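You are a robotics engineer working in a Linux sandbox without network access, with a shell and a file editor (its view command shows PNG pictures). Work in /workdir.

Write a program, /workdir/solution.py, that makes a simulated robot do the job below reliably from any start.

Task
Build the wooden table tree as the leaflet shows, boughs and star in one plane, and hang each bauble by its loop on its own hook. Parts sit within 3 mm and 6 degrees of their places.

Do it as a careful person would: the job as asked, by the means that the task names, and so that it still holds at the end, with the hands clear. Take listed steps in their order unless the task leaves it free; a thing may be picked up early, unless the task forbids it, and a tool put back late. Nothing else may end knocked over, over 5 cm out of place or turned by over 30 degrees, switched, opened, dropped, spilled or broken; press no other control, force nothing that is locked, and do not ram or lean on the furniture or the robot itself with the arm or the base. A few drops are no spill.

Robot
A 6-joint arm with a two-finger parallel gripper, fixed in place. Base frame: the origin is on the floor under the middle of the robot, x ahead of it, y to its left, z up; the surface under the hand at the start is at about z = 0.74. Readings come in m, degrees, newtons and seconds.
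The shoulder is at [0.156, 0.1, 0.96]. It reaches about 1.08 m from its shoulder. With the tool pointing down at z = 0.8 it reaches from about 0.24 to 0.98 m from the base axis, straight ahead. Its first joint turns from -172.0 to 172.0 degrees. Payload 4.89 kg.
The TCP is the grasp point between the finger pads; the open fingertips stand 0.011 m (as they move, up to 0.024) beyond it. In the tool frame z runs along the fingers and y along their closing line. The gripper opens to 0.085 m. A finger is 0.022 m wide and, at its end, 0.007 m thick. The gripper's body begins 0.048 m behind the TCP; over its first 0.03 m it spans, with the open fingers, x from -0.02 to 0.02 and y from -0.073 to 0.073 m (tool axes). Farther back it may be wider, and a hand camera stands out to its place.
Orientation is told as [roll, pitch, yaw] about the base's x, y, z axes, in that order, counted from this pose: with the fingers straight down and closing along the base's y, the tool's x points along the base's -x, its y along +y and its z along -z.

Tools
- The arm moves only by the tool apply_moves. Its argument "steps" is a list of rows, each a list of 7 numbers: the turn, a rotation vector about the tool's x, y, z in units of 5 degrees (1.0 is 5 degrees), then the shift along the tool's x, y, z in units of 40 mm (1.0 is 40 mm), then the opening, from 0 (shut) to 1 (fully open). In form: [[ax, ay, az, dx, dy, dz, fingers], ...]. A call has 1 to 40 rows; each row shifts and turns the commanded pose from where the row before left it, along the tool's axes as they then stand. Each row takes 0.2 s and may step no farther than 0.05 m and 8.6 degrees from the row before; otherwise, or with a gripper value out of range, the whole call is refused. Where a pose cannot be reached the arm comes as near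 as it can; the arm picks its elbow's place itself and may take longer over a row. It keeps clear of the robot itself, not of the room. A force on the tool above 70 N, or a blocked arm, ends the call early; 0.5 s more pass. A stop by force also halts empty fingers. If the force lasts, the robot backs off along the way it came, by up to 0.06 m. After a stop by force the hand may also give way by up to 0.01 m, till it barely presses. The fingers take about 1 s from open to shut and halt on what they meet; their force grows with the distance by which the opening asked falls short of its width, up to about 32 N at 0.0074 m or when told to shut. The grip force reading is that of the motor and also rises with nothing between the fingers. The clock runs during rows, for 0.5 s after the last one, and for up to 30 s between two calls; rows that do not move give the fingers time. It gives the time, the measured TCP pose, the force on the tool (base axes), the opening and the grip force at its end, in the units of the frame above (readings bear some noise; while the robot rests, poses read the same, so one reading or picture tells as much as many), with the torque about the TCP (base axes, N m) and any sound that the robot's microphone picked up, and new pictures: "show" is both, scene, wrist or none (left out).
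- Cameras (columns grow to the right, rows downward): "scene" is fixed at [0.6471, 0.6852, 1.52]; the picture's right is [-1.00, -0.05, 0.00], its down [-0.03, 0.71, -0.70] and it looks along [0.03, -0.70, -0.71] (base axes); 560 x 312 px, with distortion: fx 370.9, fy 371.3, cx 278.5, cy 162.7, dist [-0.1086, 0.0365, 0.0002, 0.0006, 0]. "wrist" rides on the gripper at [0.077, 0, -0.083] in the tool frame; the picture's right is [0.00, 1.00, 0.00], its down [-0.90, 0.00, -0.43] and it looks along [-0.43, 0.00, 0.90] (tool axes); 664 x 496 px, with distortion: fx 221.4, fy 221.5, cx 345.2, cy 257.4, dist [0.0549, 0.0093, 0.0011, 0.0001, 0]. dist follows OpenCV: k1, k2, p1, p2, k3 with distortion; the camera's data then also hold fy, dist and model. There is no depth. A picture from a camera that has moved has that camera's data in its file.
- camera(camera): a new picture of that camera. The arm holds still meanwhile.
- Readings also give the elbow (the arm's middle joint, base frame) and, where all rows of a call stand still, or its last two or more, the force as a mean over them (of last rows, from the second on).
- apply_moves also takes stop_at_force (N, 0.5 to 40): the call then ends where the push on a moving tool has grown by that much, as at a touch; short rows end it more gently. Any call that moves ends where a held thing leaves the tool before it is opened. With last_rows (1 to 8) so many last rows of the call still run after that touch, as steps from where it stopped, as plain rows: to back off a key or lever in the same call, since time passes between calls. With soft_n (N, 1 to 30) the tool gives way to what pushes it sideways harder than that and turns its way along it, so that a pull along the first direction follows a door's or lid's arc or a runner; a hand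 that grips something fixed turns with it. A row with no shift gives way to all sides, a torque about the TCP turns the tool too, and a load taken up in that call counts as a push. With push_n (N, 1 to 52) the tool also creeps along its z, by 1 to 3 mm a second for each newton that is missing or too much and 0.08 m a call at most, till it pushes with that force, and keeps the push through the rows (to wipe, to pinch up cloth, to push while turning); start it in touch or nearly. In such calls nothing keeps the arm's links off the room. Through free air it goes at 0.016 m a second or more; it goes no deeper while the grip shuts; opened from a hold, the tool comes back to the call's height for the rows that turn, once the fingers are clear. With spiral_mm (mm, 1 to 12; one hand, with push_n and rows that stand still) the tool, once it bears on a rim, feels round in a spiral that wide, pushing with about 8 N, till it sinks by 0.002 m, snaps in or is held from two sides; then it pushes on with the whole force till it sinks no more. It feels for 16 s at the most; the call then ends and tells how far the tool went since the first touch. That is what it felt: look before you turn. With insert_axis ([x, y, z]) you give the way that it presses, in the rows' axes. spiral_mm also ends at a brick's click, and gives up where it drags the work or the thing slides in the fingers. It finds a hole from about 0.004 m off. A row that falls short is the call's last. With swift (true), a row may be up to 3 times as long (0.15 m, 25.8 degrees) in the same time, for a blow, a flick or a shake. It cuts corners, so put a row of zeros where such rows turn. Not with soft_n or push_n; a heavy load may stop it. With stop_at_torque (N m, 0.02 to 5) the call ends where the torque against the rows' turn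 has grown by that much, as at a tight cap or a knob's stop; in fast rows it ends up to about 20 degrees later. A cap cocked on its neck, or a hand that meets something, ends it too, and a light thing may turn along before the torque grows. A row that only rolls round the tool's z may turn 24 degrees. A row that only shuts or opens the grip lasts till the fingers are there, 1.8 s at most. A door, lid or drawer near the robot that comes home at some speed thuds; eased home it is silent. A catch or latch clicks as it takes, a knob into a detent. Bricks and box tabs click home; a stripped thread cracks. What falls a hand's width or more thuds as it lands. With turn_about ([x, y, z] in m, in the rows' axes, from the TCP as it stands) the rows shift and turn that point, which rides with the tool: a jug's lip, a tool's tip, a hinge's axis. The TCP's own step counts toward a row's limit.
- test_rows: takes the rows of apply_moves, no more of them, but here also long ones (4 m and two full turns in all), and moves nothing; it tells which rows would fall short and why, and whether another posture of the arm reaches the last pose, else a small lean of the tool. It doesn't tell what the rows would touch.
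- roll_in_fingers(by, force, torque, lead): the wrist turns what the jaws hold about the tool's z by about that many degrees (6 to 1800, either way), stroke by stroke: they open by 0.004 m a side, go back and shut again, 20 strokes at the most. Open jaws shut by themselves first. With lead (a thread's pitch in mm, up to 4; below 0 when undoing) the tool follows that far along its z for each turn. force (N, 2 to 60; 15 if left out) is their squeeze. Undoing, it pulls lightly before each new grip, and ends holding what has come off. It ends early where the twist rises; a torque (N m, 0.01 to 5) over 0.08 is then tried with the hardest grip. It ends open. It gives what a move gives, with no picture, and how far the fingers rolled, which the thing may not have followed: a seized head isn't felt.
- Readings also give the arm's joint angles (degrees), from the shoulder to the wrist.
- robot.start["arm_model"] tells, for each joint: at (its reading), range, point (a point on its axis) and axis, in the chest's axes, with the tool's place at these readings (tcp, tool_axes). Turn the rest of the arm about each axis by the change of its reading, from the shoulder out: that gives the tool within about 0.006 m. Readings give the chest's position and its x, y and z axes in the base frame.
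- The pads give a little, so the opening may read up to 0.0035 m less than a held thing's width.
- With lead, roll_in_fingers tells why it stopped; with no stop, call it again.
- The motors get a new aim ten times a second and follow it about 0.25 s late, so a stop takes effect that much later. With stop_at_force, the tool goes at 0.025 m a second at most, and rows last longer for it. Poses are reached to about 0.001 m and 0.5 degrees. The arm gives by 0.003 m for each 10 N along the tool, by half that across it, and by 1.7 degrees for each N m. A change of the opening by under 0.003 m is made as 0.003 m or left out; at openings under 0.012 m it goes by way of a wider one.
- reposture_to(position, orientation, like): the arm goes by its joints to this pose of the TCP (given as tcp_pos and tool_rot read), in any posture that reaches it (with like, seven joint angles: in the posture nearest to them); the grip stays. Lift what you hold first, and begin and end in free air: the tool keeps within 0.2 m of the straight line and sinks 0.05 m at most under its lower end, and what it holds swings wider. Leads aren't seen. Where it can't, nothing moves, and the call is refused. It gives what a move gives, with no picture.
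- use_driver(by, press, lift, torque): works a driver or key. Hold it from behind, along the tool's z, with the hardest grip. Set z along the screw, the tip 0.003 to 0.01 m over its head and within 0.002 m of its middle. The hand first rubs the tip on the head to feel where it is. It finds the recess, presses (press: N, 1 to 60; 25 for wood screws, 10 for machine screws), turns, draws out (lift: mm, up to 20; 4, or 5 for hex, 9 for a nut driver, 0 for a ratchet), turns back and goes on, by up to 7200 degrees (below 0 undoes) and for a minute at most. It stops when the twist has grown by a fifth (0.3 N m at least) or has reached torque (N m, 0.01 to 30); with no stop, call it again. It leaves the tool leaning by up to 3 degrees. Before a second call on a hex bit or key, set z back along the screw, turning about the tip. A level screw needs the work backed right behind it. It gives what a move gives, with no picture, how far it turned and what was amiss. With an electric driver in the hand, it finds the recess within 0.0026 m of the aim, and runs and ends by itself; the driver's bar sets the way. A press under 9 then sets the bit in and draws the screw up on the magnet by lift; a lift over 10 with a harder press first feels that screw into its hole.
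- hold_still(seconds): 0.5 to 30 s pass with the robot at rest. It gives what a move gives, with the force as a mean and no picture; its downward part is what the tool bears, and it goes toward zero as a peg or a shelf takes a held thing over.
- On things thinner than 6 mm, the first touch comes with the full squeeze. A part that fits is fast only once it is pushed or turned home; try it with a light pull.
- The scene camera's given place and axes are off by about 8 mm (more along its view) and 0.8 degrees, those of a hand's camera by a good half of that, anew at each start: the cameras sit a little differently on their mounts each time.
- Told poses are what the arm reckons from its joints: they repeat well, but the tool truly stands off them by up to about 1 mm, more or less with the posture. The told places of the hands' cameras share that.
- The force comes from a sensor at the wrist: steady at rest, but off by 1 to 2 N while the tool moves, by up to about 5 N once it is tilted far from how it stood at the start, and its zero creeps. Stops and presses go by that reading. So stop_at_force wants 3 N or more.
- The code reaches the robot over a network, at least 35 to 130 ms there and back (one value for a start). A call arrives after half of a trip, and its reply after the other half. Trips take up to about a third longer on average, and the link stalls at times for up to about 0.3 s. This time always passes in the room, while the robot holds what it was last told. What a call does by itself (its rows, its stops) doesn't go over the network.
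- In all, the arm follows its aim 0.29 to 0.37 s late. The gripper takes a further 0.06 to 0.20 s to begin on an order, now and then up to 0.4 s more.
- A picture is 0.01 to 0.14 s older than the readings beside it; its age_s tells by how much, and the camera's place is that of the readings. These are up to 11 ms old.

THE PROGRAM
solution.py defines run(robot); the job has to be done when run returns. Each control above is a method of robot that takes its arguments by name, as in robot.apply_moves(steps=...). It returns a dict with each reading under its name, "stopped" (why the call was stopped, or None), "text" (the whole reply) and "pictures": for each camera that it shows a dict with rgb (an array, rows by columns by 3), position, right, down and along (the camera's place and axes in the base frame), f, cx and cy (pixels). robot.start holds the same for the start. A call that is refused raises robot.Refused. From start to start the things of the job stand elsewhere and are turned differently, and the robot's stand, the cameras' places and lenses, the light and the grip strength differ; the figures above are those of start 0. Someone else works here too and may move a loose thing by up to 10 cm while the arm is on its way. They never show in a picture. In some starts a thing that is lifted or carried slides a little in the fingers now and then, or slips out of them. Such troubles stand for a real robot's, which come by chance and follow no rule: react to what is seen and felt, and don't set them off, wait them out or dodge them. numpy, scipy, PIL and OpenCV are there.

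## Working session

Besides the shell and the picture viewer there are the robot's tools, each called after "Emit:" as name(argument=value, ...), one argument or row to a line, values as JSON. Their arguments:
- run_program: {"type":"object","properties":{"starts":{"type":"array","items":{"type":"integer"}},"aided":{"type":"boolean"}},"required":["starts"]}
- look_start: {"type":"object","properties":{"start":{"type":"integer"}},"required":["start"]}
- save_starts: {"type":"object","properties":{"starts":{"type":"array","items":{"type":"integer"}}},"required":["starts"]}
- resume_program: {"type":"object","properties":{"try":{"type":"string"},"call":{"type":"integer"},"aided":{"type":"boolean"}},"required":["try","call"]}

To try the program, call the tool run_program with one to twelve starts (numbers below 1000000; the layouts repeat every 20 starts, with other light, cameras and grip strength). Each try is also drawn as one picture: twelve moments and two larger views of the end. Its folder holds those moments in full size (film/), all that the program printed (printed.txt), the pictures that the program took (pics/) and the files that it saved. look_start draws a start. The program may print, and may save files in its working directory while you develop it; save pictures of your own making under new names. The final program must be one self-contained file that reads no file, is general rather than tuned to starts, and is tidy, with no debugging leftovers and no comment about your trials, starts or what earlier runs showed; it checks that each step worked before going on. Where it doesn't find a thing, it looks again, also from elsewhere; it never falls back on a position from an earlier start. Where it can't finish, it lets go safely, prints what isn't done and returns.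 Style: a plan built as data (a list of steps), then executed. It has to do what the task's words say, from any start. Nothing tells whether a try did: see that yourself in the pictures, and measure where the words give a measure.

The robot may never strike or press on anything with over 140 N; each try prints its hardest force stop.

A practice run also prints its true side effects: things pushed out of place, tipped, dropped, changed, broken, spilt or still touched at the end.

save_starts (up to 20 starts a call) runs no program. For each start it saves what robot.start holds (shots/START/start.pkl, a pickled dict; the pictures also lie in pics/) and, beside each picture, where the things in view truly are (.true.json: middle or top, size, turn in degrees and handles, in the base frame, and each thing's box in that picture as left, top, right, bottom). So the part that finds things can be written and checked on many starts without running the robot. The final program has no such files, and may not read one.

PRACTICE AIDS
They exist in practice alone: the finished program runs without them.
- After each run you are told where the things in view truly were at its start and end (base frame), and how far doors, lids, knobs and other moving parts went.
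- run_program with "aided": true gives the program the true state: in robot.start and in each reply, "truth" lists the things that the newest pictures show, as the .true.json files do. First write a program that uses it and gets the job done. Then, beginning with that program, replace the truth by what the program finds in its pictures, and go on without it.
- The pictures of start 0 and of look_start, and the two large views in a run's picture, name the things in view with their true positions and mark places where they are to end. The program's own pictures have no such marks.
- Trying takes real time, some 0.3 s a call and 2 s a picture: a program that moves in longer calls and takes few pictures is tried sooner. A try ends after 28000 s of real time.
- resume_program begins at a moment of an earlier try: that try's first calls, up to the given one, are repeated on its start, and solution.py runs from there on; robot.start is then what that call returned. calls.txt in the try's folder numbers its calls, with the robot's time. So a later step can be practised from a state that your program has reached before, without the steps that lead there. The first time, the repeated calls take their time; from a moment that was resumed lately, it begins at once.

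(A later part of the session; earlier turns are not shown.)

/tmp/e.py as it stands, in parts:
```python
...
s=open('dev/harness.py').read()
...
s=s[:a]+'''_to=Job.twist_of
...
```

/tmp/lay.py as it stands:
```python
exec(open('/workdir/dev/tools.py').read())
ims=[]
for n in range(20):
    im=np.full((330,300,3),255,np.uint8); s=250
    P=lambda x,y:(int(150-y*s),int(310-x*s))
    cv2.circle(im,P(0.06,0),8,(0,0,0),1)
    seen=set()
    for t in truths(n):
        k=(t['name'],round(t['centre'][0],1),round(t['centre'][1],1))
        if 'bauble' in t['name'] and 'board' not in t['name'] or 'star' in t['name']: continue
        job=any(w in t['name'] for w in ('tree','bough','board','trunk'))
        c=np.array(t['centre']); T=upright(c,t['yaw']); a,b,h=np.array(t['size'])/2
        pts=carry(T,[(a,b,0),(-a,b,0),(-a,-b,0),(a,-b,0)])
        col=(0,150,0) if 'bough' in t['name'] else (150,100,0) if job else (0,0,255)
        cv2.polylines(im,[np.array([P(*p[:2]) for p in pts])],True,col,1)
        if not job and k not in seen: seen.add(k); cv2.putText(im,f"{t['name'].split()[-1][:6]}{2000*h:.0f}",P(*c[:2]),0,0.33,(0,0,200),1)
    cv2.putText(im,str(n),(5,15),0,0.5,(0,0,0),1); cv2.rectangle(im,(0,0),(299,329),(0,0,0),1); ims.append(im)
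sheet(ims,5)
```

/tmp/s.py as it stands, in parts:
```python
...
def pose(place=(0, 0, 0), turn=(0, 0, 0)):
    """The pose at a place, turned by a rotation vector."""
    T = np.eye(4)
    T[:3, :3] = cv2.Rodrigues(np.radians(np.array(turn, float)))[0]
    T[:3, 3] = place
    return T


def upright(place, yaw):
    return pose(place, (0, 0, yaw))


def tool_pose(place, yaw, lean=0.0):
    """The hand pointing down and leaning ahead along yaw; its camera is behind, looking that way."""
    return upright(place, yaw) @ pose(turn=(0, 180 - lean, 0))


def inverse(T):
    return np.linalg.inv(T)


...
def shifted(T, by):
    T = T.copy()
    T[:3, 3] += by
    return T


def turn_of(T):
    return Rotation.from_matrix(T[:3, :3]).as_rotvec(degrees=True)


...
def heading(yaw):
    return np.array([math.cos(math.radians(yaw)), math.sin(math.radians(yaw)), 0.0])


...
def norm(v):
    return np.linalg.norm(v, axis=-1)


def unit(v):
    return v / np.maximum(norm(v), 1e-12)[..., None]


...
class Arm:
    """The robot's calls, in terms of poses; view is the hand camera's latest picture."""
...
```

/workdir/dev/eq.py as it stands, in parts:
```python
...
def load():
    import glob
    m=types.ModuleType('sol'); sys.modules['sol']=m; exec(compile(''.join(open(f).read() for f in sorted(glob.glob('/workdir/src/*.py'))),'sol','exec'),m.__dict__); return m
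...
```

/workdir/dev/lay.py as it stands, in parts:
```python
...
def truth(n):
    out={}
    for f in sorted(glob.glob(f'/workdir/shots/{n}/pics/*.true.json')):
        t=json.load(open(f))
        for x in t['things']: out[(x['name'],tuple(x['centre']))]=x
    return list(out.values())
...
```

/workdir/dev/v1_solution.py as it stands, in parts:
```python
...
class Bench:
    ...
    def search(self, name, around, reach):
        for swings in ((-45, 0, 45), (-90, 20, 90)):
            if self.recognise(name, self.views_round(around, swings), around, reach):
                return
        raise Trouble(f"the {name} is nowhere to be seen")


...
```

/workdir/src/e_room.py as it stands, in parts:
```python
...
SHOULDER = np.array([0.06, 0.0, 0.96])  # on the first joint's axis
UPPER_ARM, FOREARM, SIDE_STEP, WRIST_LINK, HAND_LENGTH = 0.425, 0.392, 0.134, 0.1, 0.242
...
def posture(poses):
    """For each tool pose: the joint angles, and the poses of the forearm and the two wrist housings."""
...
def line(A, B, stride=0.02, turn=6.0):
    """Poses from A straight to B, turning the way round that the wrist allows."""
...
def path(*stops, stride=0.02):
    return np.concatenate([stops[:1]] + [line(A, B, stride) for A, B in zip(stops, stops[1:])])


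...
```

```bash
cd /workdir && n=$(grep -n "out of reach" runs/049_start265/trace.txt | head -1 | cut -d: -f1); sed -n "$((n-42)),$((n+16))p" runs/049_start265/trace.txt | cut -c1-330
```

```text
    #120 t=378.8 34r {'show': 'wrist'} [ 141.3 -484.4  854. ] F[0.0, -0.7, 1.0] gap 0.0277   
  fit71 BAUBLE v1 sup 0.70 moved [-0.83 -0.03 -1.23] [-0.33  0.3  -0.26] -> [ 3.53  0.07 17.37] yaw -179.59 up [-20.14  -5.28]
  fit72 BALL v1 sup 0.83 moved [-0.2  -0.06 -1.68] [ 0.  0. -0.] -> [ 3.1   0.08 18.  ] yaw -179.83 up [-19.84  -5.6 ]
  fit73 BAUBLE v1 sup 0.73 moved [-0.58  0.03  0.39] [-0.33  0.31 -0.26] -> [ 3.5   0.07 17.44] yaw -179.59 up [-20.15  -5.27]
  load  [-0.83 -0.03 -1.23] [-0.33  0.3  -0.26]
    #121 t=380.3 3r  [ 141.3 -484.4  854. ] F[-0.2, -0.8, 0.8] gap 0.0277   
  way hang red bauble 1 cost 0.79 lean 21 grip [-2.84  1.53 17.42] att [  0.    25.05 178.25] 0.1s
  way hang red bauble 1 cost 0.79 lean 21 grip [-2.84  1.53 17.42] att [  0.    25.05 178.25] 0.1s
== hang red bauble 1 after #121
  way hang red bauble 1 cost 0.79 lean 21 grip [-2.84  1.53 17.42] att [  0.    25.05 178.25] 0.1s
    #122 t=387.0 27r {'show': 'wrist'} [ 267.6 -306.1  907.1] F[-1.2, 3.0, 0.5] gap 0.0277   
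    #123 t=388.9 5r {'show': 'wrist'} [ 192.1 -372.   856.6] F[-1.5, 2.8, 0.4] gap 0.0277   
  fit74 BAUBLE v2 sup 0.86 moved [0.23 0.52 0.71] [ 0.67  0.18 -0.  ] -> [ 3.04  0.52 16.74] yaw -179.60 up [-20.28  -5.94]
  fit75 BALL v2 sup 0.79 moved [ 0.37  0.45 -0.13] [ 0.  0. -0.] -> [ 3.21  0.52 16.58] yaw -179.59 up [-20.14  -5.28]
  fit76 BAUBLE v2 sup 0.84 moved [ 0.19  0.01 -0.06] [ 0.7   0.14 -0.  ] -> [ 3.05  0.53 16.71] yaw -179.60 up [-20.24  -5.97]
  load  [0.23 0.52 0.71] [ 0.67  0.18 -0.  ]
  fit77 long bough v2 sup 0.80 moved [-0.54  0.21  0.25] [-0.65  0.3  -0.01] -> [ 330.67 -471.43  827.61] yaw 137.19 up [-0.29 -0.03]
  way hang red bauble 1 cost 0.79 lean 22 grip [-3.13  1.2  16.69] att [  0.    25.05 178.25] 0.1s
    #124 t=392.3 10r {'stop_at_force': 5.0, 'show': 'wrist'} [ 217.2 -361.2  832.1] F[-1.3, 2.6, 0.1] gap 0.0277   
  fit78 BAUBLE v1 sup 0.64 moved [-0.11  0.18  0.18] [0.15 0.12 0.02] -> [ 3.07  0.68 16.52] yaw -179.63 up [-20.39  -6.1 ]
  fit79 BALL v1 sup 0.66 moved [-0.07  0.2   0.08] [0. 0. 0.] -> [ 3.06  0.71 16.62] yaw -179.60 up [-20.28  -5.94]
  fit80 BAUBLE v1 sup 0.61 moved [-0.11  0.01  0.11] [0.23 0.13 0.01] -> [ 3.12  0.71 16.48] yaw -179.63 up [-20.39  -6.17]
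  load  [-0.11  0.18  0.18] [0.15 0.12 0.02]
    #125 t=396.3 15r {'stop_at_force': 3.5, 'show': 'wrist'} [ 240.6 -384.7  824.2] F[-0.7, 3.2, 0.4] gap 0.0277   
  fit81 BAUBLE v1 sup 0.73 moved [-0.2  -0.34 -0.31] [ 0.08  0.29 -0.07] -> [ 3.39  0.37 16.77] yaw -179.59 up [-20.65  -6.17]
  fit82 BALL v1 sup 0.75 moved [ 0.11 -0.33 -0.62] [-0. -0. -0.] -> [ 3.2   0.42 17.17] yaw -179.63 up [-20.39  -6.1 ]
  fit83 BAUBLE v1 sup 0.74 moved [-0.2  -0.05  0.23] [-0.   0.3 -0.1] -> [ 3.31  0.34 16.89] yaw -179.57 up [-20.67  -6.1 ]
  load  [-0.2  -0.34 -0.31] [ 0.08  0.29 -0.07]
    #126 t=397.9 3r {'stop_at_force': 3.5} [ 241.  -383.2  819.1] F[-1.2, 2.8, 0.5] gap 0.0277   
== let_go red bauble 1 after #126
    #127 t=399.4 2r  [ 241.  -383.2  819. ] F[-1.1, 2.8, 0.3] gap 0.042   
    #128 t=401.6 7r {'show': 'wrist'} [ 217.9 -375.2  873.9] F[-0.9, 2.8, -0.1] gap 0.042   
  fit84 BAUBLE v1 sup 0.83 moved [ 0.15  0.41 -1.45] [-0.21  1.24  4.84] -> [ 239.87 -386.6   799.35] yaw -37.97 up [ 0.79 -0.68]
    #129 t=403.7 6r {'show': 'wrist'} [ 271.1 -317.   888.5] F[-1.0, 2.6, 0.1] gap 0.042   
    #130 t=405.6 6r {'show': 'wrist'} [ 181.1 -416.6  863.5] F[-1.0, 3.4, -0.1] gap 0.042   
  fit85 BAUBLE v3 sup 0.79 moved [-1.23  0.95 -0.55] [1.18 0.6  3.76] -> [ 239.22 -385.26  800.25] yaw -39.04 up [-0.61 -1.32]
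  fit86 LOOP v6 sup 0.67 moved [0.11 0.04 0.23] [-0.02  0.02 -0.27] -> [ 239.33 -385.31  800.48] yaw -39.31 up [-0.58 -1.32]
  twist red bauble 1 3.5 ok True views [128, 129, 130]
  way hang red bauble 2 cost 0.28 lean 30 grip [-4.89  0.   18.03] att [0. 0. 0.] 0.2s
== take red bauble 2 after #130
  way hang red bauble 2 cost 0.28 lean 30 grip [-4.89  0.   18.03] att [0. 0. 0.] 0.1s
    #131 t=407.7 32r {'show': 'wrist'} [ 180.9 -416.5  895.1] F[-1.1, 2.9, 0.2] gap 0.042  ["row 2 (row 2: the arm would meet the robot's body; short by 0.014 m and 0.0 degrees)"] 
!! take: out of reach, approached as far as the arm can
  way hang red bauble 2 cost 0.28 lean 30 grip [-4.89  0.   18.03] att [0. 0. 0.] 0.1s
== take red bauble 2 after #131
  way hang red bauble 2 cost 0.28 lean 30 grip [-4.89  0.   18.03] att [0. 0. 0.] 0.1s
    #132 t=409.4 32r {'show': 'wrist'} [ 180.9 -416.6  895. ] F[-0.9, 3.0, 0.2] gap 0.042  ["row 1 (row 1: the arm would meet the robot's body; short by 0.032 m and 0.0 degrees)"] 
!! take: out of reach, approached as far as the arm can
  way hang red bauble 2 cost 0.28 lean 30 grip [-4.89  0.   18.03] att [0. 0. 0.] 0.3s
== take red bauble 2 after #132
  way hang red bauble 2 cost 0.28 lean 30 grip [-4.89  0.   18.03] att [0. 0. 0.] 0.2s
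    #133 t=411.2 32r {'show': 'wrist'} [ 180.9 -416.6  895. ] F[-1.0, 2.8, 0.3] gap 0.042  ["row 1 (row 1: the arm would meet the robot's body; short by 0.032 m and 0.0 degrees)"] 
!! take: out of reach, approached as far as the arm can
  way hang red bauble 2 cost 0.28 lean 30 grip [-4.89  0.   18.03] att [0. 0. 0.] 0.1s
== take red bauble 2 after #133
  way hang red bauble 2 cost 0.28 lean 30 grip [-4.89  0.   18.03] att [0. 0. 0.] 0.1s
    #134 t=412.9 32r {'show': 'wrist'} [ 180.9 -416.6  895. ] F[-1.0, 2.8, 0.3] gap 0.042  ["row 1 (row 1: the arm would meet the robot's body; short by 0.032 m and 0.0 degrees)"] 
!! take: out of reach, approached as far as the arm can
  way hang red bauble 2 cost 0.28 lean 30 grip [-4.89  0.   18.03] att [0. 0. 0.] 0.1s
```

```bash
cd /workdir && sed -n 110,169p src/e_room.py; cat > dev/t86.py <<'EOF'
import glob,pickle,re,numpy as np,os
np.set_printoptions(precision=1,suppress=True,linewidth=200)
for f in sorted(glob.glob('runs/*/trace.txt')):
    hits=[l for l in open(f) if l.startswith('    #') and 'row' in l and 'short by' in l]
    if not hits: continue
    p=f.replace('trace.txt','log.pkl'); L=pickle.load(open(p,'rb')) if os.path.exists(p) else None
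    last=None
    for l in hits:
        n=int(l.split()[0][1:])
        j=np.array(L[n]['joint angles']) if L else None
        if L and last is not None and np.abs(j-last).max()<1: continue
        last=j; print(f.split('/')[1],n,j,L[n]['tcp_pos'] if L else '',L[n]['tool_rot'] if L else '',re.search(r'\((row.*?)\)',l).group(1))
EOF
python dev/t86.py
```

```text
    return tool @ pose((0, 0, -0.06))


def waypoints(end):
    """Poses by way of which to get to or from a pose, each with whether it is close to being straight above it."""
    outward = (end[:3, 3] - SHOULDER) * (1, 1, 0)
    halfway_out = shifted(end, 0.55 * unit(outward) - outward)
    bases = [end, backed_off(end)] + [shifted(end, 0.05 * heading(yaw_of(end) + turn)) for turn in (0, 90, 180, 270)]
    bases += [shifted(end, -0.5 * max(norm(outward) - 0.5, 0.1) * unit(outward))]
    bases += [upright(SHOULDER, turn) @ pose(-SHOULDER) @ halfway_out for turn in (0, -25, 25)]
    return [(shifted(base, (z - base[2, 3]) * Z), norm((base - end)[:2, 3]) < 0.07) for base in bases
            for z in [base[2, 3]] + [z for z in (0.91, 0.96, 1.03, 1.1, 1.17) if z > base[2, 3] + 0.02]]


def route(things, start, goal, gap, load):
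    """The stops of a short and roomy way between two tool poses, or None.

    Low down it only rises from the start and sinks to the goal, since not all on the table is known.
    """
    room = Room([(TABLETOP, pose((0, 0, TABLE + CLUTTER)))] + things)
    nodes, columns = [start, goal], [0, 1]
    for column, end in enumerate((start, goal)):
        for node, above in waypoints(end)[1:]:
            nodes.append(node)
            columns.append(column if above else None)
    gaps, places = room.all_gaps(nodes, gap, load), np.array(nodes)[:, :3, 3]
    gaps[np.not_equal(columns, None), 0] = ROOMY
    usable = np.flatnonzero(np.all(gaps > np.minimum(gaps[:2].min(0), 4 * MM) - MM, 1))

    def tightness(i, j, stride=0.02):
        """The detour that it is worth to avoid this leg. It may be close to what its start or goal is close to."""
        poses = line(nodes[i], nodes[j], stride)
        away = np.maximum(norm(poses[:, None, :3, 3] - places[:2]) - 0.06, 0)
        wanted = np.min(gaps[:2] - MM + 0.1 * away[..., None], 1)
        distance, angle = apart(nodes[i], nodes[j])
        low = columns[i] == columns[j] is not None or (distance < 0.12 and angle < 20 and j == 1)
        found, wanted = room.all_gaps(poses, gap, load)[:, int(low):], wanted[:, int(low):]
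        if np.any(found < np.minimum(wanted, 4 * MM)):
            return math.inf
        if stride > FINE and found[:, :-1].min() < stride:
            return tightness(i, j, FINE)
        return 30 * max(np.max(np.minimum(wanted, 0.025) - found), 0)

    queue, reached = [(0.0, 0.0, True, [0])], set()
    while queue and gaps[1].min() > 0:
        estimate, length, checked, way = heapq.heappop(queue)
        if way[-1] in reached:
            continue
        if not checked:
            extra = tightness(*way[-2:])
            if extra < math.inf:
                heapq.heappush(queue, (estimate + extra, length + extra, True, way))
        elif way[-1] == 1:
            return [nodes[i] for i in way[1:]]
        else:
            reached.add(way[-1])
            for i in usable:
                further = length + 0.03 + norm(places[i] - places[way[-1]])
                heapq.heappush(queue, (further + 1.3 * norm(places[i] - places[1]), further, False, way + [i]))
    return None
019_start24 8 [ 35.8 -20.9   0.  108.6  97.9  87.8 -11. ] [0.2852, 0.3394, 1.1523] [0.2, -10.4, 47.0] row 2: the arm would meet the robot's body; short by 0.013 m and 2.0 degrees
049_start265 131 [-106.1   -3.     0.   136.4  134.5   66.2  -61.4] [0.1809, -0.4165, 0.8951] [10.9, -21.3, -46.5] row 2: the arm would meet the robot's body; short by 0.014 m and 0.0 degrees
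```

```bash
cd /workdir && grep -l test_rows dev/*.py runs/*/solution.py 2>/dev/null | head; grep -il "mast" dev/*.py | head; python - <<'EOF'
import glob,pickle,numpy as np,os
np.set_printoptions(precision=1,suppress=True,linewidth=200)
for f in sorted(glob.glob('runs/0[1-4]*/trace.txt')):
    for l in open(f):
        if l.startswith('    #') and ('reach' in l or "body" in l or 'short' in l): print(f.split('/')[1],l[:230].rstrip()); break
EOF
ls runs/049_start265; grep -n "out of reach" -r runs/*/printed.txt | cut -d: -f1 | uniq -c
```

```text
dev/e2.py
dev/x6.py
dev/x8.py
runs/003_start0/solution.py
runs/016_start5/solution.py
runs/020_start24/solution.py
runs/020_start30/solution.py
019_start24     #8 t=26.2 26r {'show': 'wrist'} [ 285.2  339.4 1152.3] F[0.1, 0.5, 0.1] gap 0.0503  ["row 2 (row 2: the arm would meet the robot's body; short by 0.013 m and 2.0 degrees)"]
049_start265     #131 t=407.7 32r {'show': 'wrist'} [ 180.9 -416.5  895.1] F[-1.1, 2.9, 0.2] gap 0.042  ["row 2 (row 2: the arm would meet the robot's body; short by 0.014 m and 0.0 degrees)"]
calls.txt
film
film.png
fits.pkl
log.pkl
pics
printed.txt
solution.py
trace.txt
      1 runs/019_start24/printed.txt
      1 runs/029_start101/printed.txt
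      1 runs/040_start185/printed.txt
     24 runs/049_start265/printed.txt
```

View /workdir/runs/049_start265/film.png

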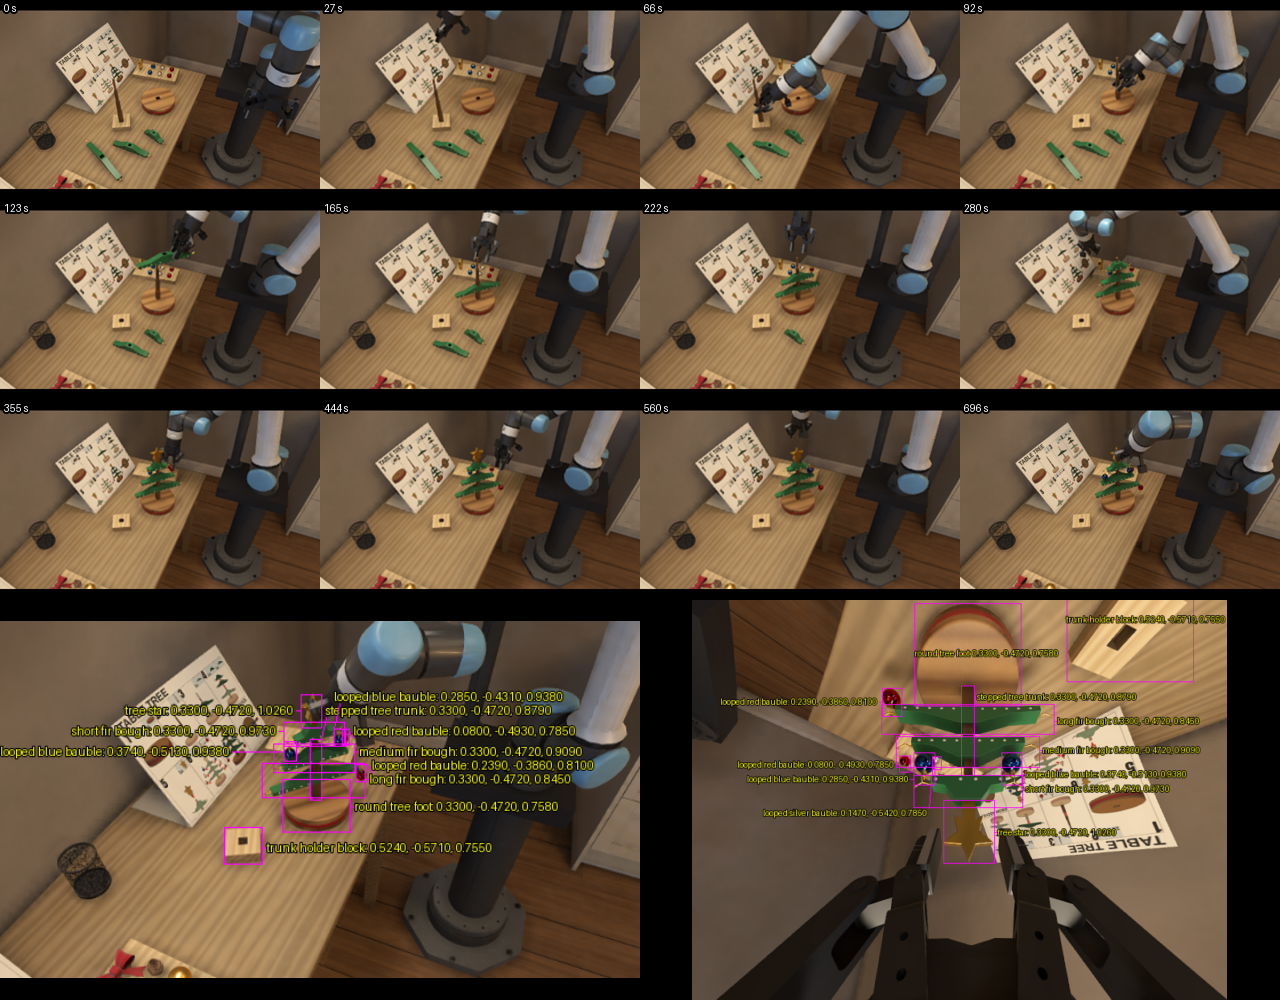

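```bash
cd /workdir && cat dev/x6.py dev/x8.py dev/xb.sh; head -c 2500 runs/016_start5/printed.txt; echo; head -c 1200 runs/020_start24/printed.txt; ls runs/016_start5 runs/020_start24
```

```text
import pickle
def run(robot):
    a=Arm(robot); rng=np.random.default_rng(0); out=[]
    print(robot.start['arm_model'])
    for i in range(500):
        b=rng.uniform(-125,60) if i%3==0 else rng.uniform(-125,-60); r=rng.uniform(0.25,0.8); z=rng.uniform(0.78,1.15)
        T=tool_pose((*(SHOULDER+r*heading(b))[:2],z),b+rng.uniform(-130,130),rng.uniform(0,50))
        J=posture(T[None])[0][0]
        if np.any(J<JOINT_LOW) or np.any(J>JOINT_HIGH): continue
        mid=tool_pose((*(SHOULDER+0.55*heading(b/2-10))[:2],1.1),b/2,0)
        P=[a.pose]+list(line(a.pose,mid,0.2,40))+list(line(mid,T,0.1,20))
        rows=[[*(turn_of(s)/5).tolist(),*(s[:3,3]/.04).tolist(),1.0] for s in (inverse(A)@B for A,B in zip(P,P[1:]))]
        try: r=robot.test_rows(steps=rows)
        except robot.Refused as e: print('refused',e); continue
        out.append((np.array(P),r['text']))
        if i<6: print(r)
    pickle.dump(out,open('rows.pkl','wb'))
import pickle
def run(robot):
    a=Arm(robot); rng=np.random.default_rng(int(robot.start['tcp_pos'][0]*1e4)); out=[]
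    while len(out)<450:
        b=rng.uniform(-100,70); r=rng.uniform(0.2,0.55); z=rng.uniform(0.76,1.2); yaw=b+rng.uniform(-140,140)*rng.uniform(.3,1); lean=rng.uniform(0,70)
        T=tool_pose((*(SHOULDER+r*heading(b))[:2],z),yaw,lean)
        m1=tool_pose((*(SHOULDER+0.6*heading(b/2-10))[:2],1.1),b/2,0); m2=tool_pose((*(SHOULDER+0.6*heading(b))[:2],1.05),b,0)
        P=[a.pose]+list(line(a.pose,m1,0.3,60))+list(line(m1,m2,0.15,30)); P+=list(line(m2,T,0.02,6))
        J=posture(np.array(P))[0]
        if len(P)>41 or np.any(J<JOINT_LOW) or np.any(J>JOINT_HIGH): continue
        rows=[[*(turn_of(s)/5).tolist(),*(s[:3,3]/.04).tolist(),1.0] for s in (inverse(A)@B for A,B in zip(P,P[1:]))]
        try: r=robot.test_rows(steps=rows)
        except robot.Refused as e: print('refused',e); continue
        out.append((np.array(P),r['text']))
    pickle.dump(out,open('rows.pkl','wb'))
#!/bin/bash
cd /workdir; cat src/*.py dev/$1 > solution.py
{'at': [-89.93, 14.87, 0.0, 87.23, 102.18, 90.06, -89.91], 'range': [[-170.0, 170.0], [-95.0, 112.0], [0.0, 0.0], [2.0, 164.0], [-66.0, 273.0], [-170.0, 170.0], [-175.0, 175.0]], 'point': [[0.06, 0.0, 0.0], [0.198, 0.0002, 0.0], [0.198, 0.0002, 0.0], [0.0671, -0.1091, 0.4108], [0.0676, -0.4924, 0.3286], [0.1946, -0.4922, 0.3286], [0.1946, -0.5923, 0.2287]], 'axis': [[0.0, 0.0, 1.0], [1.0, 0.0013, 0.0], [0.0, 0.0, 0.0], [1.0, 0.0013, 0.0], [-1.0, -0.0013, 0.0], [-0.0013, 1.0, -0.0014], [-0.001, -0.0014, -1.0]], 'slides': [False, False, False, False, False, False, False], 'tcp': [0.1945, -0.5925, 0.0867], 'tool_axes': [[-1.0, 0.0003, 0.001], [0.0003, 1.0, -0.0014], [-0.001, -0.0014, -1.0]]}
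{'stopped': None, 'text': 'every row is in reach', 'every row is in reach': '', 'truth': [{'name': 'round tree foot', 'centre': [0.33, -0.472, 0.758], 'size': [0.17, 0.17, 0.036], 'yaw': 138.0, 'tilt': 0, 'foot_top_z': [0.74, 0.776]}, {'name': 'stepped tree trunk', 'centre': [0.524, -0.571, 0.878], 'size': [0.02, 0.02, 0.266], 'yaw': -151.0, 'tilt': 0, 'foot_top_z': [0.745, 1.011]}, {'name': 'tree star', 'centre': [0.132, -0.665, 0.802], 'size': [0.057, 0.014, 0.073], 'yaw': -173.0, 'tilt': 0, 'foot_top_z': [0.766, 0.839]}, {'name': 'long fir bough', 'centre': [0.723, -0.547, 0.757], 'size': [0.273, 0.024, 0.034], 'yaw': -113.0, 'tilt': 0, 'foot_top_z': [0.74, 0.774]}, {'name': 'looped red bauble', 'centre': [0.14, -0.486, 0.785], 'size': [0.028, 0.028, 0.047], 'yaw': -173.0, 'tilt': 0, 'foot_top_z': [0.762, 0.809]}, {'name': 'looped red bauble', 'centre': [0.08, -0.493, 0.785], 'size': [0.028, 0.028, 0.047], 'yaw': -173.0, 'tilt': 0, 'foot_top_z': [0.762, 0.809]}, {'name': 'medium fir bough', 'centre': [0.63, -0.469, 0.757], 'size': [0.209, 0.024, 0.034], 'yaw': -90.0, 'tilt': 0, 'foot_top_z': [0.74, 0.774]}, {'name': 'looped silver bauble', 'centre': [0.147, -0.542, 0.785], 'size': [0.028, 0.028, 0.047], 'yaw': -173.0, 'tilt': 0, 'foot_top_z': [0.762, 0.809]}, {'name': 'looped silver bauble', 'centre': [0.087, -0.549, 0.785], 'size': [0.028, 0.028, 0.047], 'yaw': -173.0, 'tilt': 0, 'foot_top_z': [0.762, 0.809]}, {'name': 'short fir bough', 'centre': [0.533, -0.404, 0.757], 'size': [0.145, 0.024, 0.034], 'yaw': 72.0, 'tilt': 0, 'foot_top_z': [0.74, 0.774]}, {'name': 'looped blue bauble', 'centre': [0.154, -0.597, 0.785], 'size': [0.028, 0.028, 0.047], 'yaw': -173.0, 'tilt': 0, 'foot_top_z': [0.762, 0.809]}, {'name': 'looped blue bauble', 'centre': [0.094, -0.605, 0.785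],
runs/016_start5:
calls.txt
film
film.png
pics
printed.txt
rows.pkl
solution.py

runs/020_start24:
calls.txt
film
film.png
pics
printed.txt
rows.pkl
solution.py
```

```bash
cd /workdir && cat > dev/x20.py <<'EOF'
import pickle,re
def run(robot):
    a=Arm(robot); M=robot.start['arm_model']; out=[]
    def fk(J):
        T=pose(M['tcp']); T[:3,:3]=np.array(M['tool_axes']).T
        for i,j in reversed(list(zip((0,1,3,4,5,6),J))):
            p=np.array(M['point'][i]); T=pose(p,(j-M['at'][i])*unit(np.array(M['axis'][i])))@pose(-p)@T
        return shifted(T,0.96*Z)
    for j2 in (-25,-15,-8,-3,5,12,20,30,45):
      for j3 in (60,80,95,110,120,128,136,144,152):
        for dj4,j5 in ((0,90),(25,66),(-25,110)):
            T=fk((-90,j2,j3,j2+j3+dj4,j5,0))
            if T[2,3]<.74 or T[2,3]>1.3 or norm((T[:3,3]-HAND_LENGTH*T[:3,2]-SHOULDER)[:2])<.25: continue
            mid=tool_pose((*(SHOULDER+0.55*heading(-60))[:2],1.1),-70,0)
            P=[a.pose]+list(line(a.pose,mid,0.3,60))+list(line(mid,T,0.15,30)); k=len(P)
            P+=[upright(SHOULDER,-d)@pose(-SHOULDER)@T for d in np.arange(8,26,.7)]
            J=posture(np.array(P))[0]
            rows=[[*(turn_of(s)/5).tolist(),*(s[:3,3]/.04).tolist(),.5] for s in (inverse(A)@B for A,B in zip(P,P[1:]))]
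            try: r=robot.test_rows(steps=rows[:40])
            except robot.Refused as e: print('refused',e); continue
            m=re.search(r'row (\d+)',r['text']); out.append((J,k,r['text']))
    pickle.dump(out,open('rows.pkl','wb'))
EOF
bash dev/xb.sh x20.py
```

```text
(no output)
```

Emit:
run_program(
  starts=[265,253],
  aided=true,
)

```text
start 265: the program ran to its end; ended at 24 s after 190 calls; force stops 0; side effects: none; picture: runs/050_start265/film.png
truly, at the start (base frame, m): round tree foot middle [0.33, -0.472, 0.758], turned 138.0 degrees; stepped tree trunk middle [0.524, -0.571, 0.878], turned -151.0 degrees; tree star middle [0.132, -0.665, 0.802], turned -173.0 degrees; long fir bough middle [0.723, -0.547, 0.757], turned -113.0 degrees; looped red bauble middle [0.14, -0.486, 0.785], turned -173.0 degrees; looped red bauble middle [0.08, -0.493, 0.785], turned -173.0 degrees; medium fir bough middle [0.63, -0.469, 0.757], turned -90.0 degrees; looped silver bauble middle [0.147, -0.542, 0.785], turned -173.0 degrees; looped silver bauble middle [0.087, -0.549, 0.785], turned -173.0 degrees; short fir bough middle [0.533, -0.404, 0.757], turned 72.0 degrees; looped blue bauble middle [0.154, -0.597, 0.785], turned -173.0 degrees; looped blue bauble middle [0.094, -0.605, 0.785], turned -173.0 degrees
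truly, at the end (base frame, m): round tree foot middle [0.33, -0.472, 0.758], turned 138.0 degrees; stepped tree trunk middle [0.524, -0.571, 0.878], turned -151.0 degrees; tree star middle [0.132, -0.665, 0.802], turned -173.0 degrees; long fir bough middle [0.723, -0.547, 0.757], turned -113.0 degrees; looped red bauble middle [0.14, -0.486, 0.785], turned -173.0 degrees; looped red bauble middle [0.08, -0.493, 0.785], turned -173.0 degrees; medium fir bough middle [0.63, -0.469, 0.757], turned -90.0 degrees; looped silver bauble middle [0.147, -0.542, 0.785], turned -173.0 degrees; looped silver bauble middle [0.087, -0.549, 0.785], turned -173.0 degrees; short fir bough middle [0.533, -0.404, 0.757], turned 72.0 degrees; looped blue bauble middle [0.154, -0.597, 0.785], turned -173.0 degrees; looped blue bauble middle [0.094, -0.605, 0.785], turned -173.0 degrees

start 253: the program ran to its end; ended at 24 s after 190 calls; force stops 0; side effects: none; picture: runs/050_start253/film.png
truly, at the start (base frame, m): round tree foot middle [0.273, -0.503, 0.758], turned -162.0 degrees; stepped tree trunk middle [0.474, -0.698, 0.878], turned -168.0 degrees; tree star middle [0.054, -0.553, 0.802], turned 180.0 degrees; long fir bough middle [0.577, -0.542, 0.757], turned 97.0 degrees; looped red bauble middle [0.084, -0.376, 0.785], turned 180.0 degrees; looped red bauble middle [0.024, -0.376, 0.785], turned 180.0 degrees; medium fir bough middle [0.506, -0.512, 0.757], turned -95.0 degrees; looped silver bauble middle [0.084, -0.432, 0.785], turned 180.0 degrees; looped silver bauble middle [0.024, -0.432, 0.785], turned 180.0 degrees; short fir bough middle [0.424, -0.469, 0.757], turned -102.0 degrees; looped blue bauble middle [0.084, -0.488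, 0.785], turned 180.0 degrees; looped blue bauble middle [0.024, -0.488, 0.785], turned 180.0 degrees; dimpled bauble board middle [0.054, -0.461, 0.753], turned 180.0 degrees
truly, at the end (base frame, m): round tree foot middle [0.273, -0.503, 0.758], turned -162.0 degrees; stepped tree trunk middle [0.474, -0.698, 0.878], turned -168.0 degrees; tree star middle [0.054, -0.553, 0.802], turned 180.0 degrees; long fir bough middle [0.577, -0.542, 0.757], turned 97.0 degrees; looped red bauble middle [0.084, -0.376, 0.785], turned 180.0 degrees; looped red bauble middle [0.024, -0.376, 0.785], turned 180.0 degrees; medium fir bough middle [0.506, -0.512, 0.757], turned -95.0 degrees; looped silver bauble middle [0.084, -0.432, 0.785], turned 180.0 degrees; looped silver bauble middle [0.024, -0.432, 0.785], turned 180.0 degrees; short fir bough middle [0.424, -0.469, 0.757], turned -102.0 degrees; looped blue bauble middle [0.084, -0.488, 0.785], turned 180.0 degrees; looped blue bauble middle [0.024, -0.488, 0.785], turned 180.0 degrees; dimpled bauble board middle [0.054, -0.461, 0.753], turned 180.0 degrees
```

```bash
cd /workdir && python - <<'EOF'
import pickle,re,numpy as np
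np.set_printoptions(precision=1,suppress=True,linewidth=200)
for run in ('050_start265','050_start253'):
    D=pickle.load(open(f'runs/{run}/rows.pkl','rb')); print(run,len(D),D[0][2][:200])
    tab={}
    for J,k,t in D:
        m=re.search(r'row (\d+)',t); n=int(m.group(1)) if m else None
        key=(round(J[-1][1]),round(J[-1][2]))
        tab.setdefault(key,[]).append('ok' if n is None else ('early' if n<k else f'{J[n][0]:.1f}'))
    for k,v in tab.items(): print(k,*v,end=' | ')
    print()
EOF
```

```text
050_start265 190 would fall short: row 5, 6, 7, 8, 9, 10, 11, 12, 13, 14, 15, 16, 17, 18, 19, 20, 21, 22, 23, 24, 25, 26, 27, 28, 29, 30 (row 5: the arm would meet the robot's body; short by 0.024 m and 4.0 degrees; n
(-25, 95) -98.0 -98.0 | (-25, 110) -109.2 -109.2 -109.2 | (-25, 120) -109.2 -109.2 -109.2 | (-25, 128) -109.9 -109.9 -109.9 | (-25, 136) -110.6 -110.6 -110.6 | (-25, 144) -113.4 -112.7 -113.4 | (-25, 152) ok ok ok | (-15, 80) early early | (-15, 95) -106.4 -106.4 -106.4 | (-15, 110) -107.1 -107.1 -107.1 | (-15, 120) -106.4 -106.4 -107.1 | (-15, 128) -107.1 -106.4 -107.1 | (-15, 136) -107.8 -107.8 -108.5 | (-15, 144) -109.9 -109.9 -109.9 | (-15, 152) -114.8 -114.1 -114.8 | (-8, 80) -98.0 -98.0 | (-8, 95) -112.0 -112.0 -112.7 | (-8, 110) -111.3 -110.6 -111.3 | (-8, 120) -109.2 -109.2 -109.2 | (-8, 128) -107.1 -107.1 -107.8 | (-8, 136) -106.4 -106.4 -107.1 | (-8, 144) -108.5 -108.5 -108.5 | (-8, 152) -112.7 -112.0 early | (-3, 80) -100.1 -100.1 | (-3, 95) -115.5 -115.5 -115.5 | (-3, 110) -115.5 -115.5 -115.5 | (-3, 120) -112.7 -112.0 -112.7 | (-3, 128) -109.2 -109.2 -109.2 | (-3, 136) -107.1 -106.4 -107.1 | (-3, 144) -107.1 -107.1 -107.1 | (-3, 152) -111.3 -111.3 early | (5, 80) -114.8 -115.5 -115.5 | (5, 95) -114.8 -114.8 -114.8 | (5, 110) -115.5 -115.5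 -115.5 | (5, 120) -115.5 -115.5 -115.5 | (5, 128) -114.1 -114.1 -114.1 | (5, 136) -108.5 -108.5 -108.5 | (5, 144) -106.4 -106.4 early | (5, 152) -109.9 -109.9 early | (12, 60) -111.3 -111.3 | (12, 80) -114.8 -114.8 -114.8 | (12, 95) -114.8 -114.8 -114.8 | (12, 110) -114.8 -115.5 -114.8 | (12, 120) -114.8 -114.8 -115.5 | (12, 128) -115.5 -115.5 -115.5 | (12, 136) -111.3 -111.3 -111.3 | (12, 144) -107.1 -107.1 -107.1 | (12, 152) -107.8 -107.8 early | (20, 60) -109.2 -109.2 -109.2 | (20, 80) -109.2 -109.2 -109.2 | (20, 95) -109.2 -109.2 -109.2 | (20, 110) -109.2 -109.2 -109.2 | (20, 120) -109.9 -109.9 -109.9 | (20, 128) -110.6 -109.9 -110.6 | (20, 136) -111.3 -111.3 -111.3 | (20, 144) -108.5 -107.8 | (20, 152) -107.1 | (30, 60) -112.0 -112.0 -112.0 | (30, 80) -112.0 -112.0 -112.0 | (30, 95) -112.0 -112.0 -112.0 | (30, 110) -112.0 -111.3 -112.0 | (30, 120) -111.3 -111.3 -111.3 | (30, 128) -110.6 | (30, 136) -109.9 | (30, 144) -109.2 | (30, 152) -106.4 | (45, 60) ok ok ok | (45, 80) ok ok ok | (45, 95) ok | (45, 110) ok | 
050_start253 190 would fall short: row 4, 5, 6, 7, 8, 9, 10, 11, 12, 13, 14, 15, 16, 17, 18, 19, 20, 21, 22, 23, 24, 25, 26, 27, 28, 29, 30 (row 4: the arm would meet the robot's body; short by 0.037 m and 3.0 degrees
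(-25, 95) early early | (-25, 110) -109.2 -109.2 -109.9 | (-25, 120) -109.2 -109.2 -109.9 | (-25, 128) -109.9 -109.9 -109.9 | (-25, 136) -110.6 -110.6 -110.6 | (-25, 144) -113.4 -112.7 -113.4 | (-25, 152) ok ok ok | (-15, 80) early early | (-15, 95) -104.3 -104.3 -104.3 | (-15, 110) -107.1 -107.1 -107.1 | (-15, 120) -107.1 -106.4 -107.1 | (-15, 128) -107.1 -106.4 -107.1 | (-15, 136) -108.5 -107.8 -108.5 | (-15, 144) -109.9 -109.9 -110.6 | (-15, 152) -114.8 -114.1 -114.8 | (-8, 80) early early | (-8, 95) -112.7 -112.0 -112.7 | (-8, 110) -111.3 -110.6 -111.3 | (-8, 120) -109.2 -109.2 -109.2 | (-8, 128) -107.1 -107.1 -107.8 | (-8, 136) -106.4 -107.1 -107.1 | (-8, 144) -108.5 -108.5 -108.5 | (-8, 152) -112.7 -112.0 early | (-3, 80) -109.9 -109.2 | (-3, 95) -115.5 -115.5 -115.5 | (-3, 110) -115.5 -115.5 -115.5 | (-3, 120) -112.7 -112.0 -112.7 | (-3, 128) -109.2 -109.2 -109.2 | (-3, 136) -107.1 -107.1 -107.1 | (-3, 144) -107.1 -107.1 -107.8 | (-3, 152) -111.3 -111.3 early | (5, 80) -114.8 -115.5 -115.5 | (5, 95) -115.5 -115.5 -115.5 | (5, 110) -115.5 -115.5 -115.5 | (5, 120) -115.5 -115.5 -115.5 | (5, 128) -114.1 -114.1 -114.1 | (5, 136) -109.2 -109.2 -109.2 | (5, 144) -107.1 -106.4 early | (5, 152) -109.9 -109.9 early | (12, 60) -114.8 -115.5 | (12, 80) -114.8 -114.8 -115.5 | (12, 95) -114.8 -114.8 -114.8 | (12, 110) -114.8 -115.5 -114.8 | (12, 120) -114.8 -115.5 -115.5 | (12, 128) -115.5 -115.5 -115.5 | (12, 136) -111.3 -111.3 -111.3 | (12, 144) -107.1 -107.1 -107.1 | (12, 152) -107.8 -107.8 early | (20, 60) -109.2 -109.2 -109.2 | (20, 80) -109.2 -109.2 -109.2 | (20, 95) -109.2 -109.2 -109.2 | (20, 110) -109.2 -109.2 -109.2 | (20, 120) -109.9 -109.9 -109.9 | (20, 128) -110.6 -110.6 -110.6 | (20, 136) -111.3 -111.3 -111.3 | (20, 144) -108.5 -107.8 | (20, 152) -107.1 | (30, 60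) -112.0 -112.0 -112.0 | (30, 80) -112.0 -112.0 -112.0 | (30, 95) -112.0 -112.0 -112.0 | (30, 110) -112.0 -112.0 -112.0 | (30, 120) -111.3 -111.3 -111.3 | (30, 128) -110.6 | (30, 136) -109.9 | (30, 144) -109.2 | (30, 152) -106.4 | (45, 60) ok ok ok | (45, 80) ok ok ok | (45, 95) ok | (45, 110) ok | 
```

```bash
cd /workdir && cat dev/t75.py; python - <<'EOF'
import glob,pickle,numpy as np,os,re
np.set_printoptions(precision=1,suppress=True,linewidth=200)
for f in sorted(glob.glob('runs/0[34]*/trace.txt')):
    s=int(f.split('start')[1].split('/')[0])
    p=f.replace('trace.txt','log.pkl')
    if not os.path.exists(p) or s%20 not in (5,13) : continue
    L=pickle.load(open(p,'rb')); J=np.array([l['joint angles'] for l in L if 'joint angles' in l])[:,[0,1,3]]
    print(f.split('/')[1],len(J),(J[:,0]<-104.5).sum(),[tuple(j) for j in J[np.argsort(J[:,0])[:4]].tolist()])
EOF
python - <<'EOF'
import sys; sys.path.insert(0,'/workdir/dev')
from lay import truth
for n in range(20):
    t=[x for x in truth(n) if 'red' in x['name'] or 'foot' in x['name']] if isinstance(truth(n),list) else truth(n)
    print(n,[x['centre'][:2] for x in t] if isinstance(t,list) else list(t.items())[:2])
EOF
```

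```text
exec(open('/workdir/dev/t16.py').read().split("if __name__")[0])
WS=[world(n) for n in range(20)]; _logs.clear()
def mixed(seed):
    rng=np.random.default_rng(seed); i,j=rng.integers(20,size=2)
    def frame(W):
        L=W['leaflet'][1]; c=np.mean([W[k][1][:3,3] for k in('foot','board','holder','medium bough')],0); c[2]=TABLE
        return upright(c,azimuth(W['holder'][1][:3,3]+W['medium bough'][1][:3,3]-2*W['board'][1][:3,3]))
    M=frame(WS[i])@inverse(frame(WS[j])); W={k:(s,T if k=='table' else M@T) for k,(s,T) in WS[j].items()}
    W['foot']=(FOOT,W['foot'][1]@pose(turn=rng.uniform(0,90)*Z)); r=pose(turn=rng.uniform(-20,20)*Z)
    for k in('trunk','holder'): W[k]=(W[k][0],W[k][1]@r)
    return i,j,W
if __name__=='__main__':
  for seed in range(int(sys.argv[1]),int(sys.argv[2]),2):
    i,j,W0=mixed(seed); best=None; t0=time.time()
    for plane in (0,90):
        W=dict(W0); out=''; tot=0
        for s in PLAN:
            k=KINDS[s.part]; w=best_way(s,W,grips(k,W[s.part][1])); tot+=100 if w is None else w[0]**2
            out+=f' [{s.part}]' if w is None else f' {w[0]:.1f}'
            W[s.part]=(k.shape,W[s.onto][1]@upright(s.place,plane if s.part=='trunk' else 0))
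        if best is None or tot<best[0]: best=(tot,out)
        if tot<25: break
    print(seed,i,j,best[1],f'{time.time()-t0:.0f}s',flush=True)
032_start105 144 0 [(-98.8, 4.0, 116.2), (-96.3, 21.8, 78.3), (-95.6, 12.3, 147.1), (-95.5, -6.9, 119.4)]
033_start113 66 0 [(-103.9, 19.3, 76.4), (-102.2, 12.6, 97.3), (-96.4, -6.9, 111.5), (-95.9, 24.7, 67.5)]
034_start125 198 9 [(-105.9, 26.9, 115.1), (-105.9, 26.9, 115.1), (-105.9, 21.4, 113.3), (-105.6, 22.0, 112.1)]
035_start133 189 8 [(-106.1, 27.2, 103.6), (-105.5, 21.4, 102.3), (-105.3, 23.9, 101.2), (-105.2, 19.2, 98.8)]
036_start145 195 8 [(-105.9, 22.1, 111.9), (-105.8, 27.4, 113.9), (-105.6, 27.4, 113.8), (-105.6, 22.0, 111.9)]
036_start153 205 7 [(-108.4, -7.6, 105.7), (-108.4, -8.1, 96.5), (-104.7, 18.4, 111.0), (-104.7, 29.3, 99.4)]
038_start165 186 8 [(-105.9, 21.9, 111.7), (-105.8, 21.8, 112.3), (-105.7, 27.2, 113.7), (-105.6, 27.3, 113.7)]
039_start173 186 6 [(-105.9, 27.2, 103.4), (-105.0, 24.0, 100.9), (-104.8, 18.2, 111.1), (-104.8, 18.4, 111.0)]
042_start205 243 11 [(-105.9, 22.0, 112.4), (-105.8, -2.2, 144.6), (-105.7, 27.2, 113.8), (-105.7, 27.2, 113.8)]
042_start213 224 8 [(-106.2, 5.6, 105.8), (-105.2, 25.0, 107.3), (-104.9, 21.5, 101.5), (-104.9, 24.2, 80.4)]
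043_start225 201 9 [(-105.8, 22.2, 111.6), (-105.7, 27.2, 114.3), (-105.7, 27.2, 114.3), (-105.7, 21.7, 112.4)]
043_start233 200 7 [(-106.0, 8.1, 102.9), (-105.5, 28.4, 101.2), (-104.8, 18.3, 111.2), (-104.8, 23.2, 113.7)]
044_start245 234 13 [(-105.8, -6.7, 138.3), (-105.8, 27.3, 113.7), (-105.8, 22.0, 112.0), (-105.8, 22.1, 111.9)]
044_start253 243 11 [(-106.1, 19.8, 105.4), (-106.1, 19.8, 105.4), (-105.9, 24.2, 108.4), (-105.6, 19.2, 98.2)]
045_start253 38 4 [(-105.5, 11.4, 122.0), (-105.2, 4.3, 122.8), (-104.9, 12.4, 121.1), (-104.8, 12.8, 107.9)]
046_start253 14 0 [(-102.4, 26.8, 87.1), (-102.4, 26.8, 87.1), (-102.3, 4.3, 144.7), (-100.0, -29.2, 139.8)]
047_start253 14 0 [(-102.4, 26.8, 87.1), (-102.4, 26.8, 87.1), (-102.0, 4.4, 144.6), (-99.9, -29.1, 139.8)]
048_start253 28 3 [(-105.7, 9.4, 109.6), (-105.0, 11.0, 119.3), (-104.9, 19.5, 105.3), (-104.0, 17.1, 101.8)]
049_start265 215 30 [(-106.1, -3.0, 136.4), (-106.1, -3.0, 136.4), (-106.1, -3.0, 136.4), (-106.1, -3.0, 136.4)]
0 [[0.592, 0.003], [0.413, -0.109], [0.372, -0.153]]
1 [[0.526, 0.037], [0.378, -0.07], [0.333, -0.11]]
2 [[0.62, -0.054], [0.459, -0.164], [0.416, -0.207]]
3 [[0.73, -0.077], [0.432, -0.111], [0.402, -0.162]]
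4 [[0.578, -0.181], [0.392, -0.272], [0.354, -0.318]]
5 [[0.33, -0.472], [0.14, -0.486], [0.08, -0.493]]
6 [[0.629, -0.082], [0.408, -0.109], [0.359, -0.145]]
7 [[0.554, -0.084], [0.361, -0.209], [0.321, -0.254]]
8 [[0.647, -0.015], [0.411, -0.062], [0.361, -0.097]]
9 [[0.633, -0.118], [0.44, -0.158], [0.396, -0.199]]
10 [[0.553, -0.127], [0.348, -0.163], [0.306, -0.206]]
11 [[0.653, -0.21], [0.427, -0.234], [0.384, -0.275]]
12 [[0.652, -0.094], [0.442, -0.204], [0.412, -0.257]]
13 [[0.273, -0.503], [0.084, -0.376], [0.024, -0.376]]
14 [[0.586, -0.226], [0.322, -0.241], [0.28, -0.284]]
15 [[0.542, -0.163], [0.401, -0.279], [0.358, -0.321]]
16 [[0.657, -0.023], [0.505, -0.109], [0.45, -0.133]]
17 [[0.629, -0.006], [0.545, -0.222], [0.563, -0.279]]
18 [[0.602, -0.197], [0.389, -0.275], [0.347, -0.318]]
19 [[0.541, -0.544], [0.322, -0.579], [0.28, -0.622]]
```

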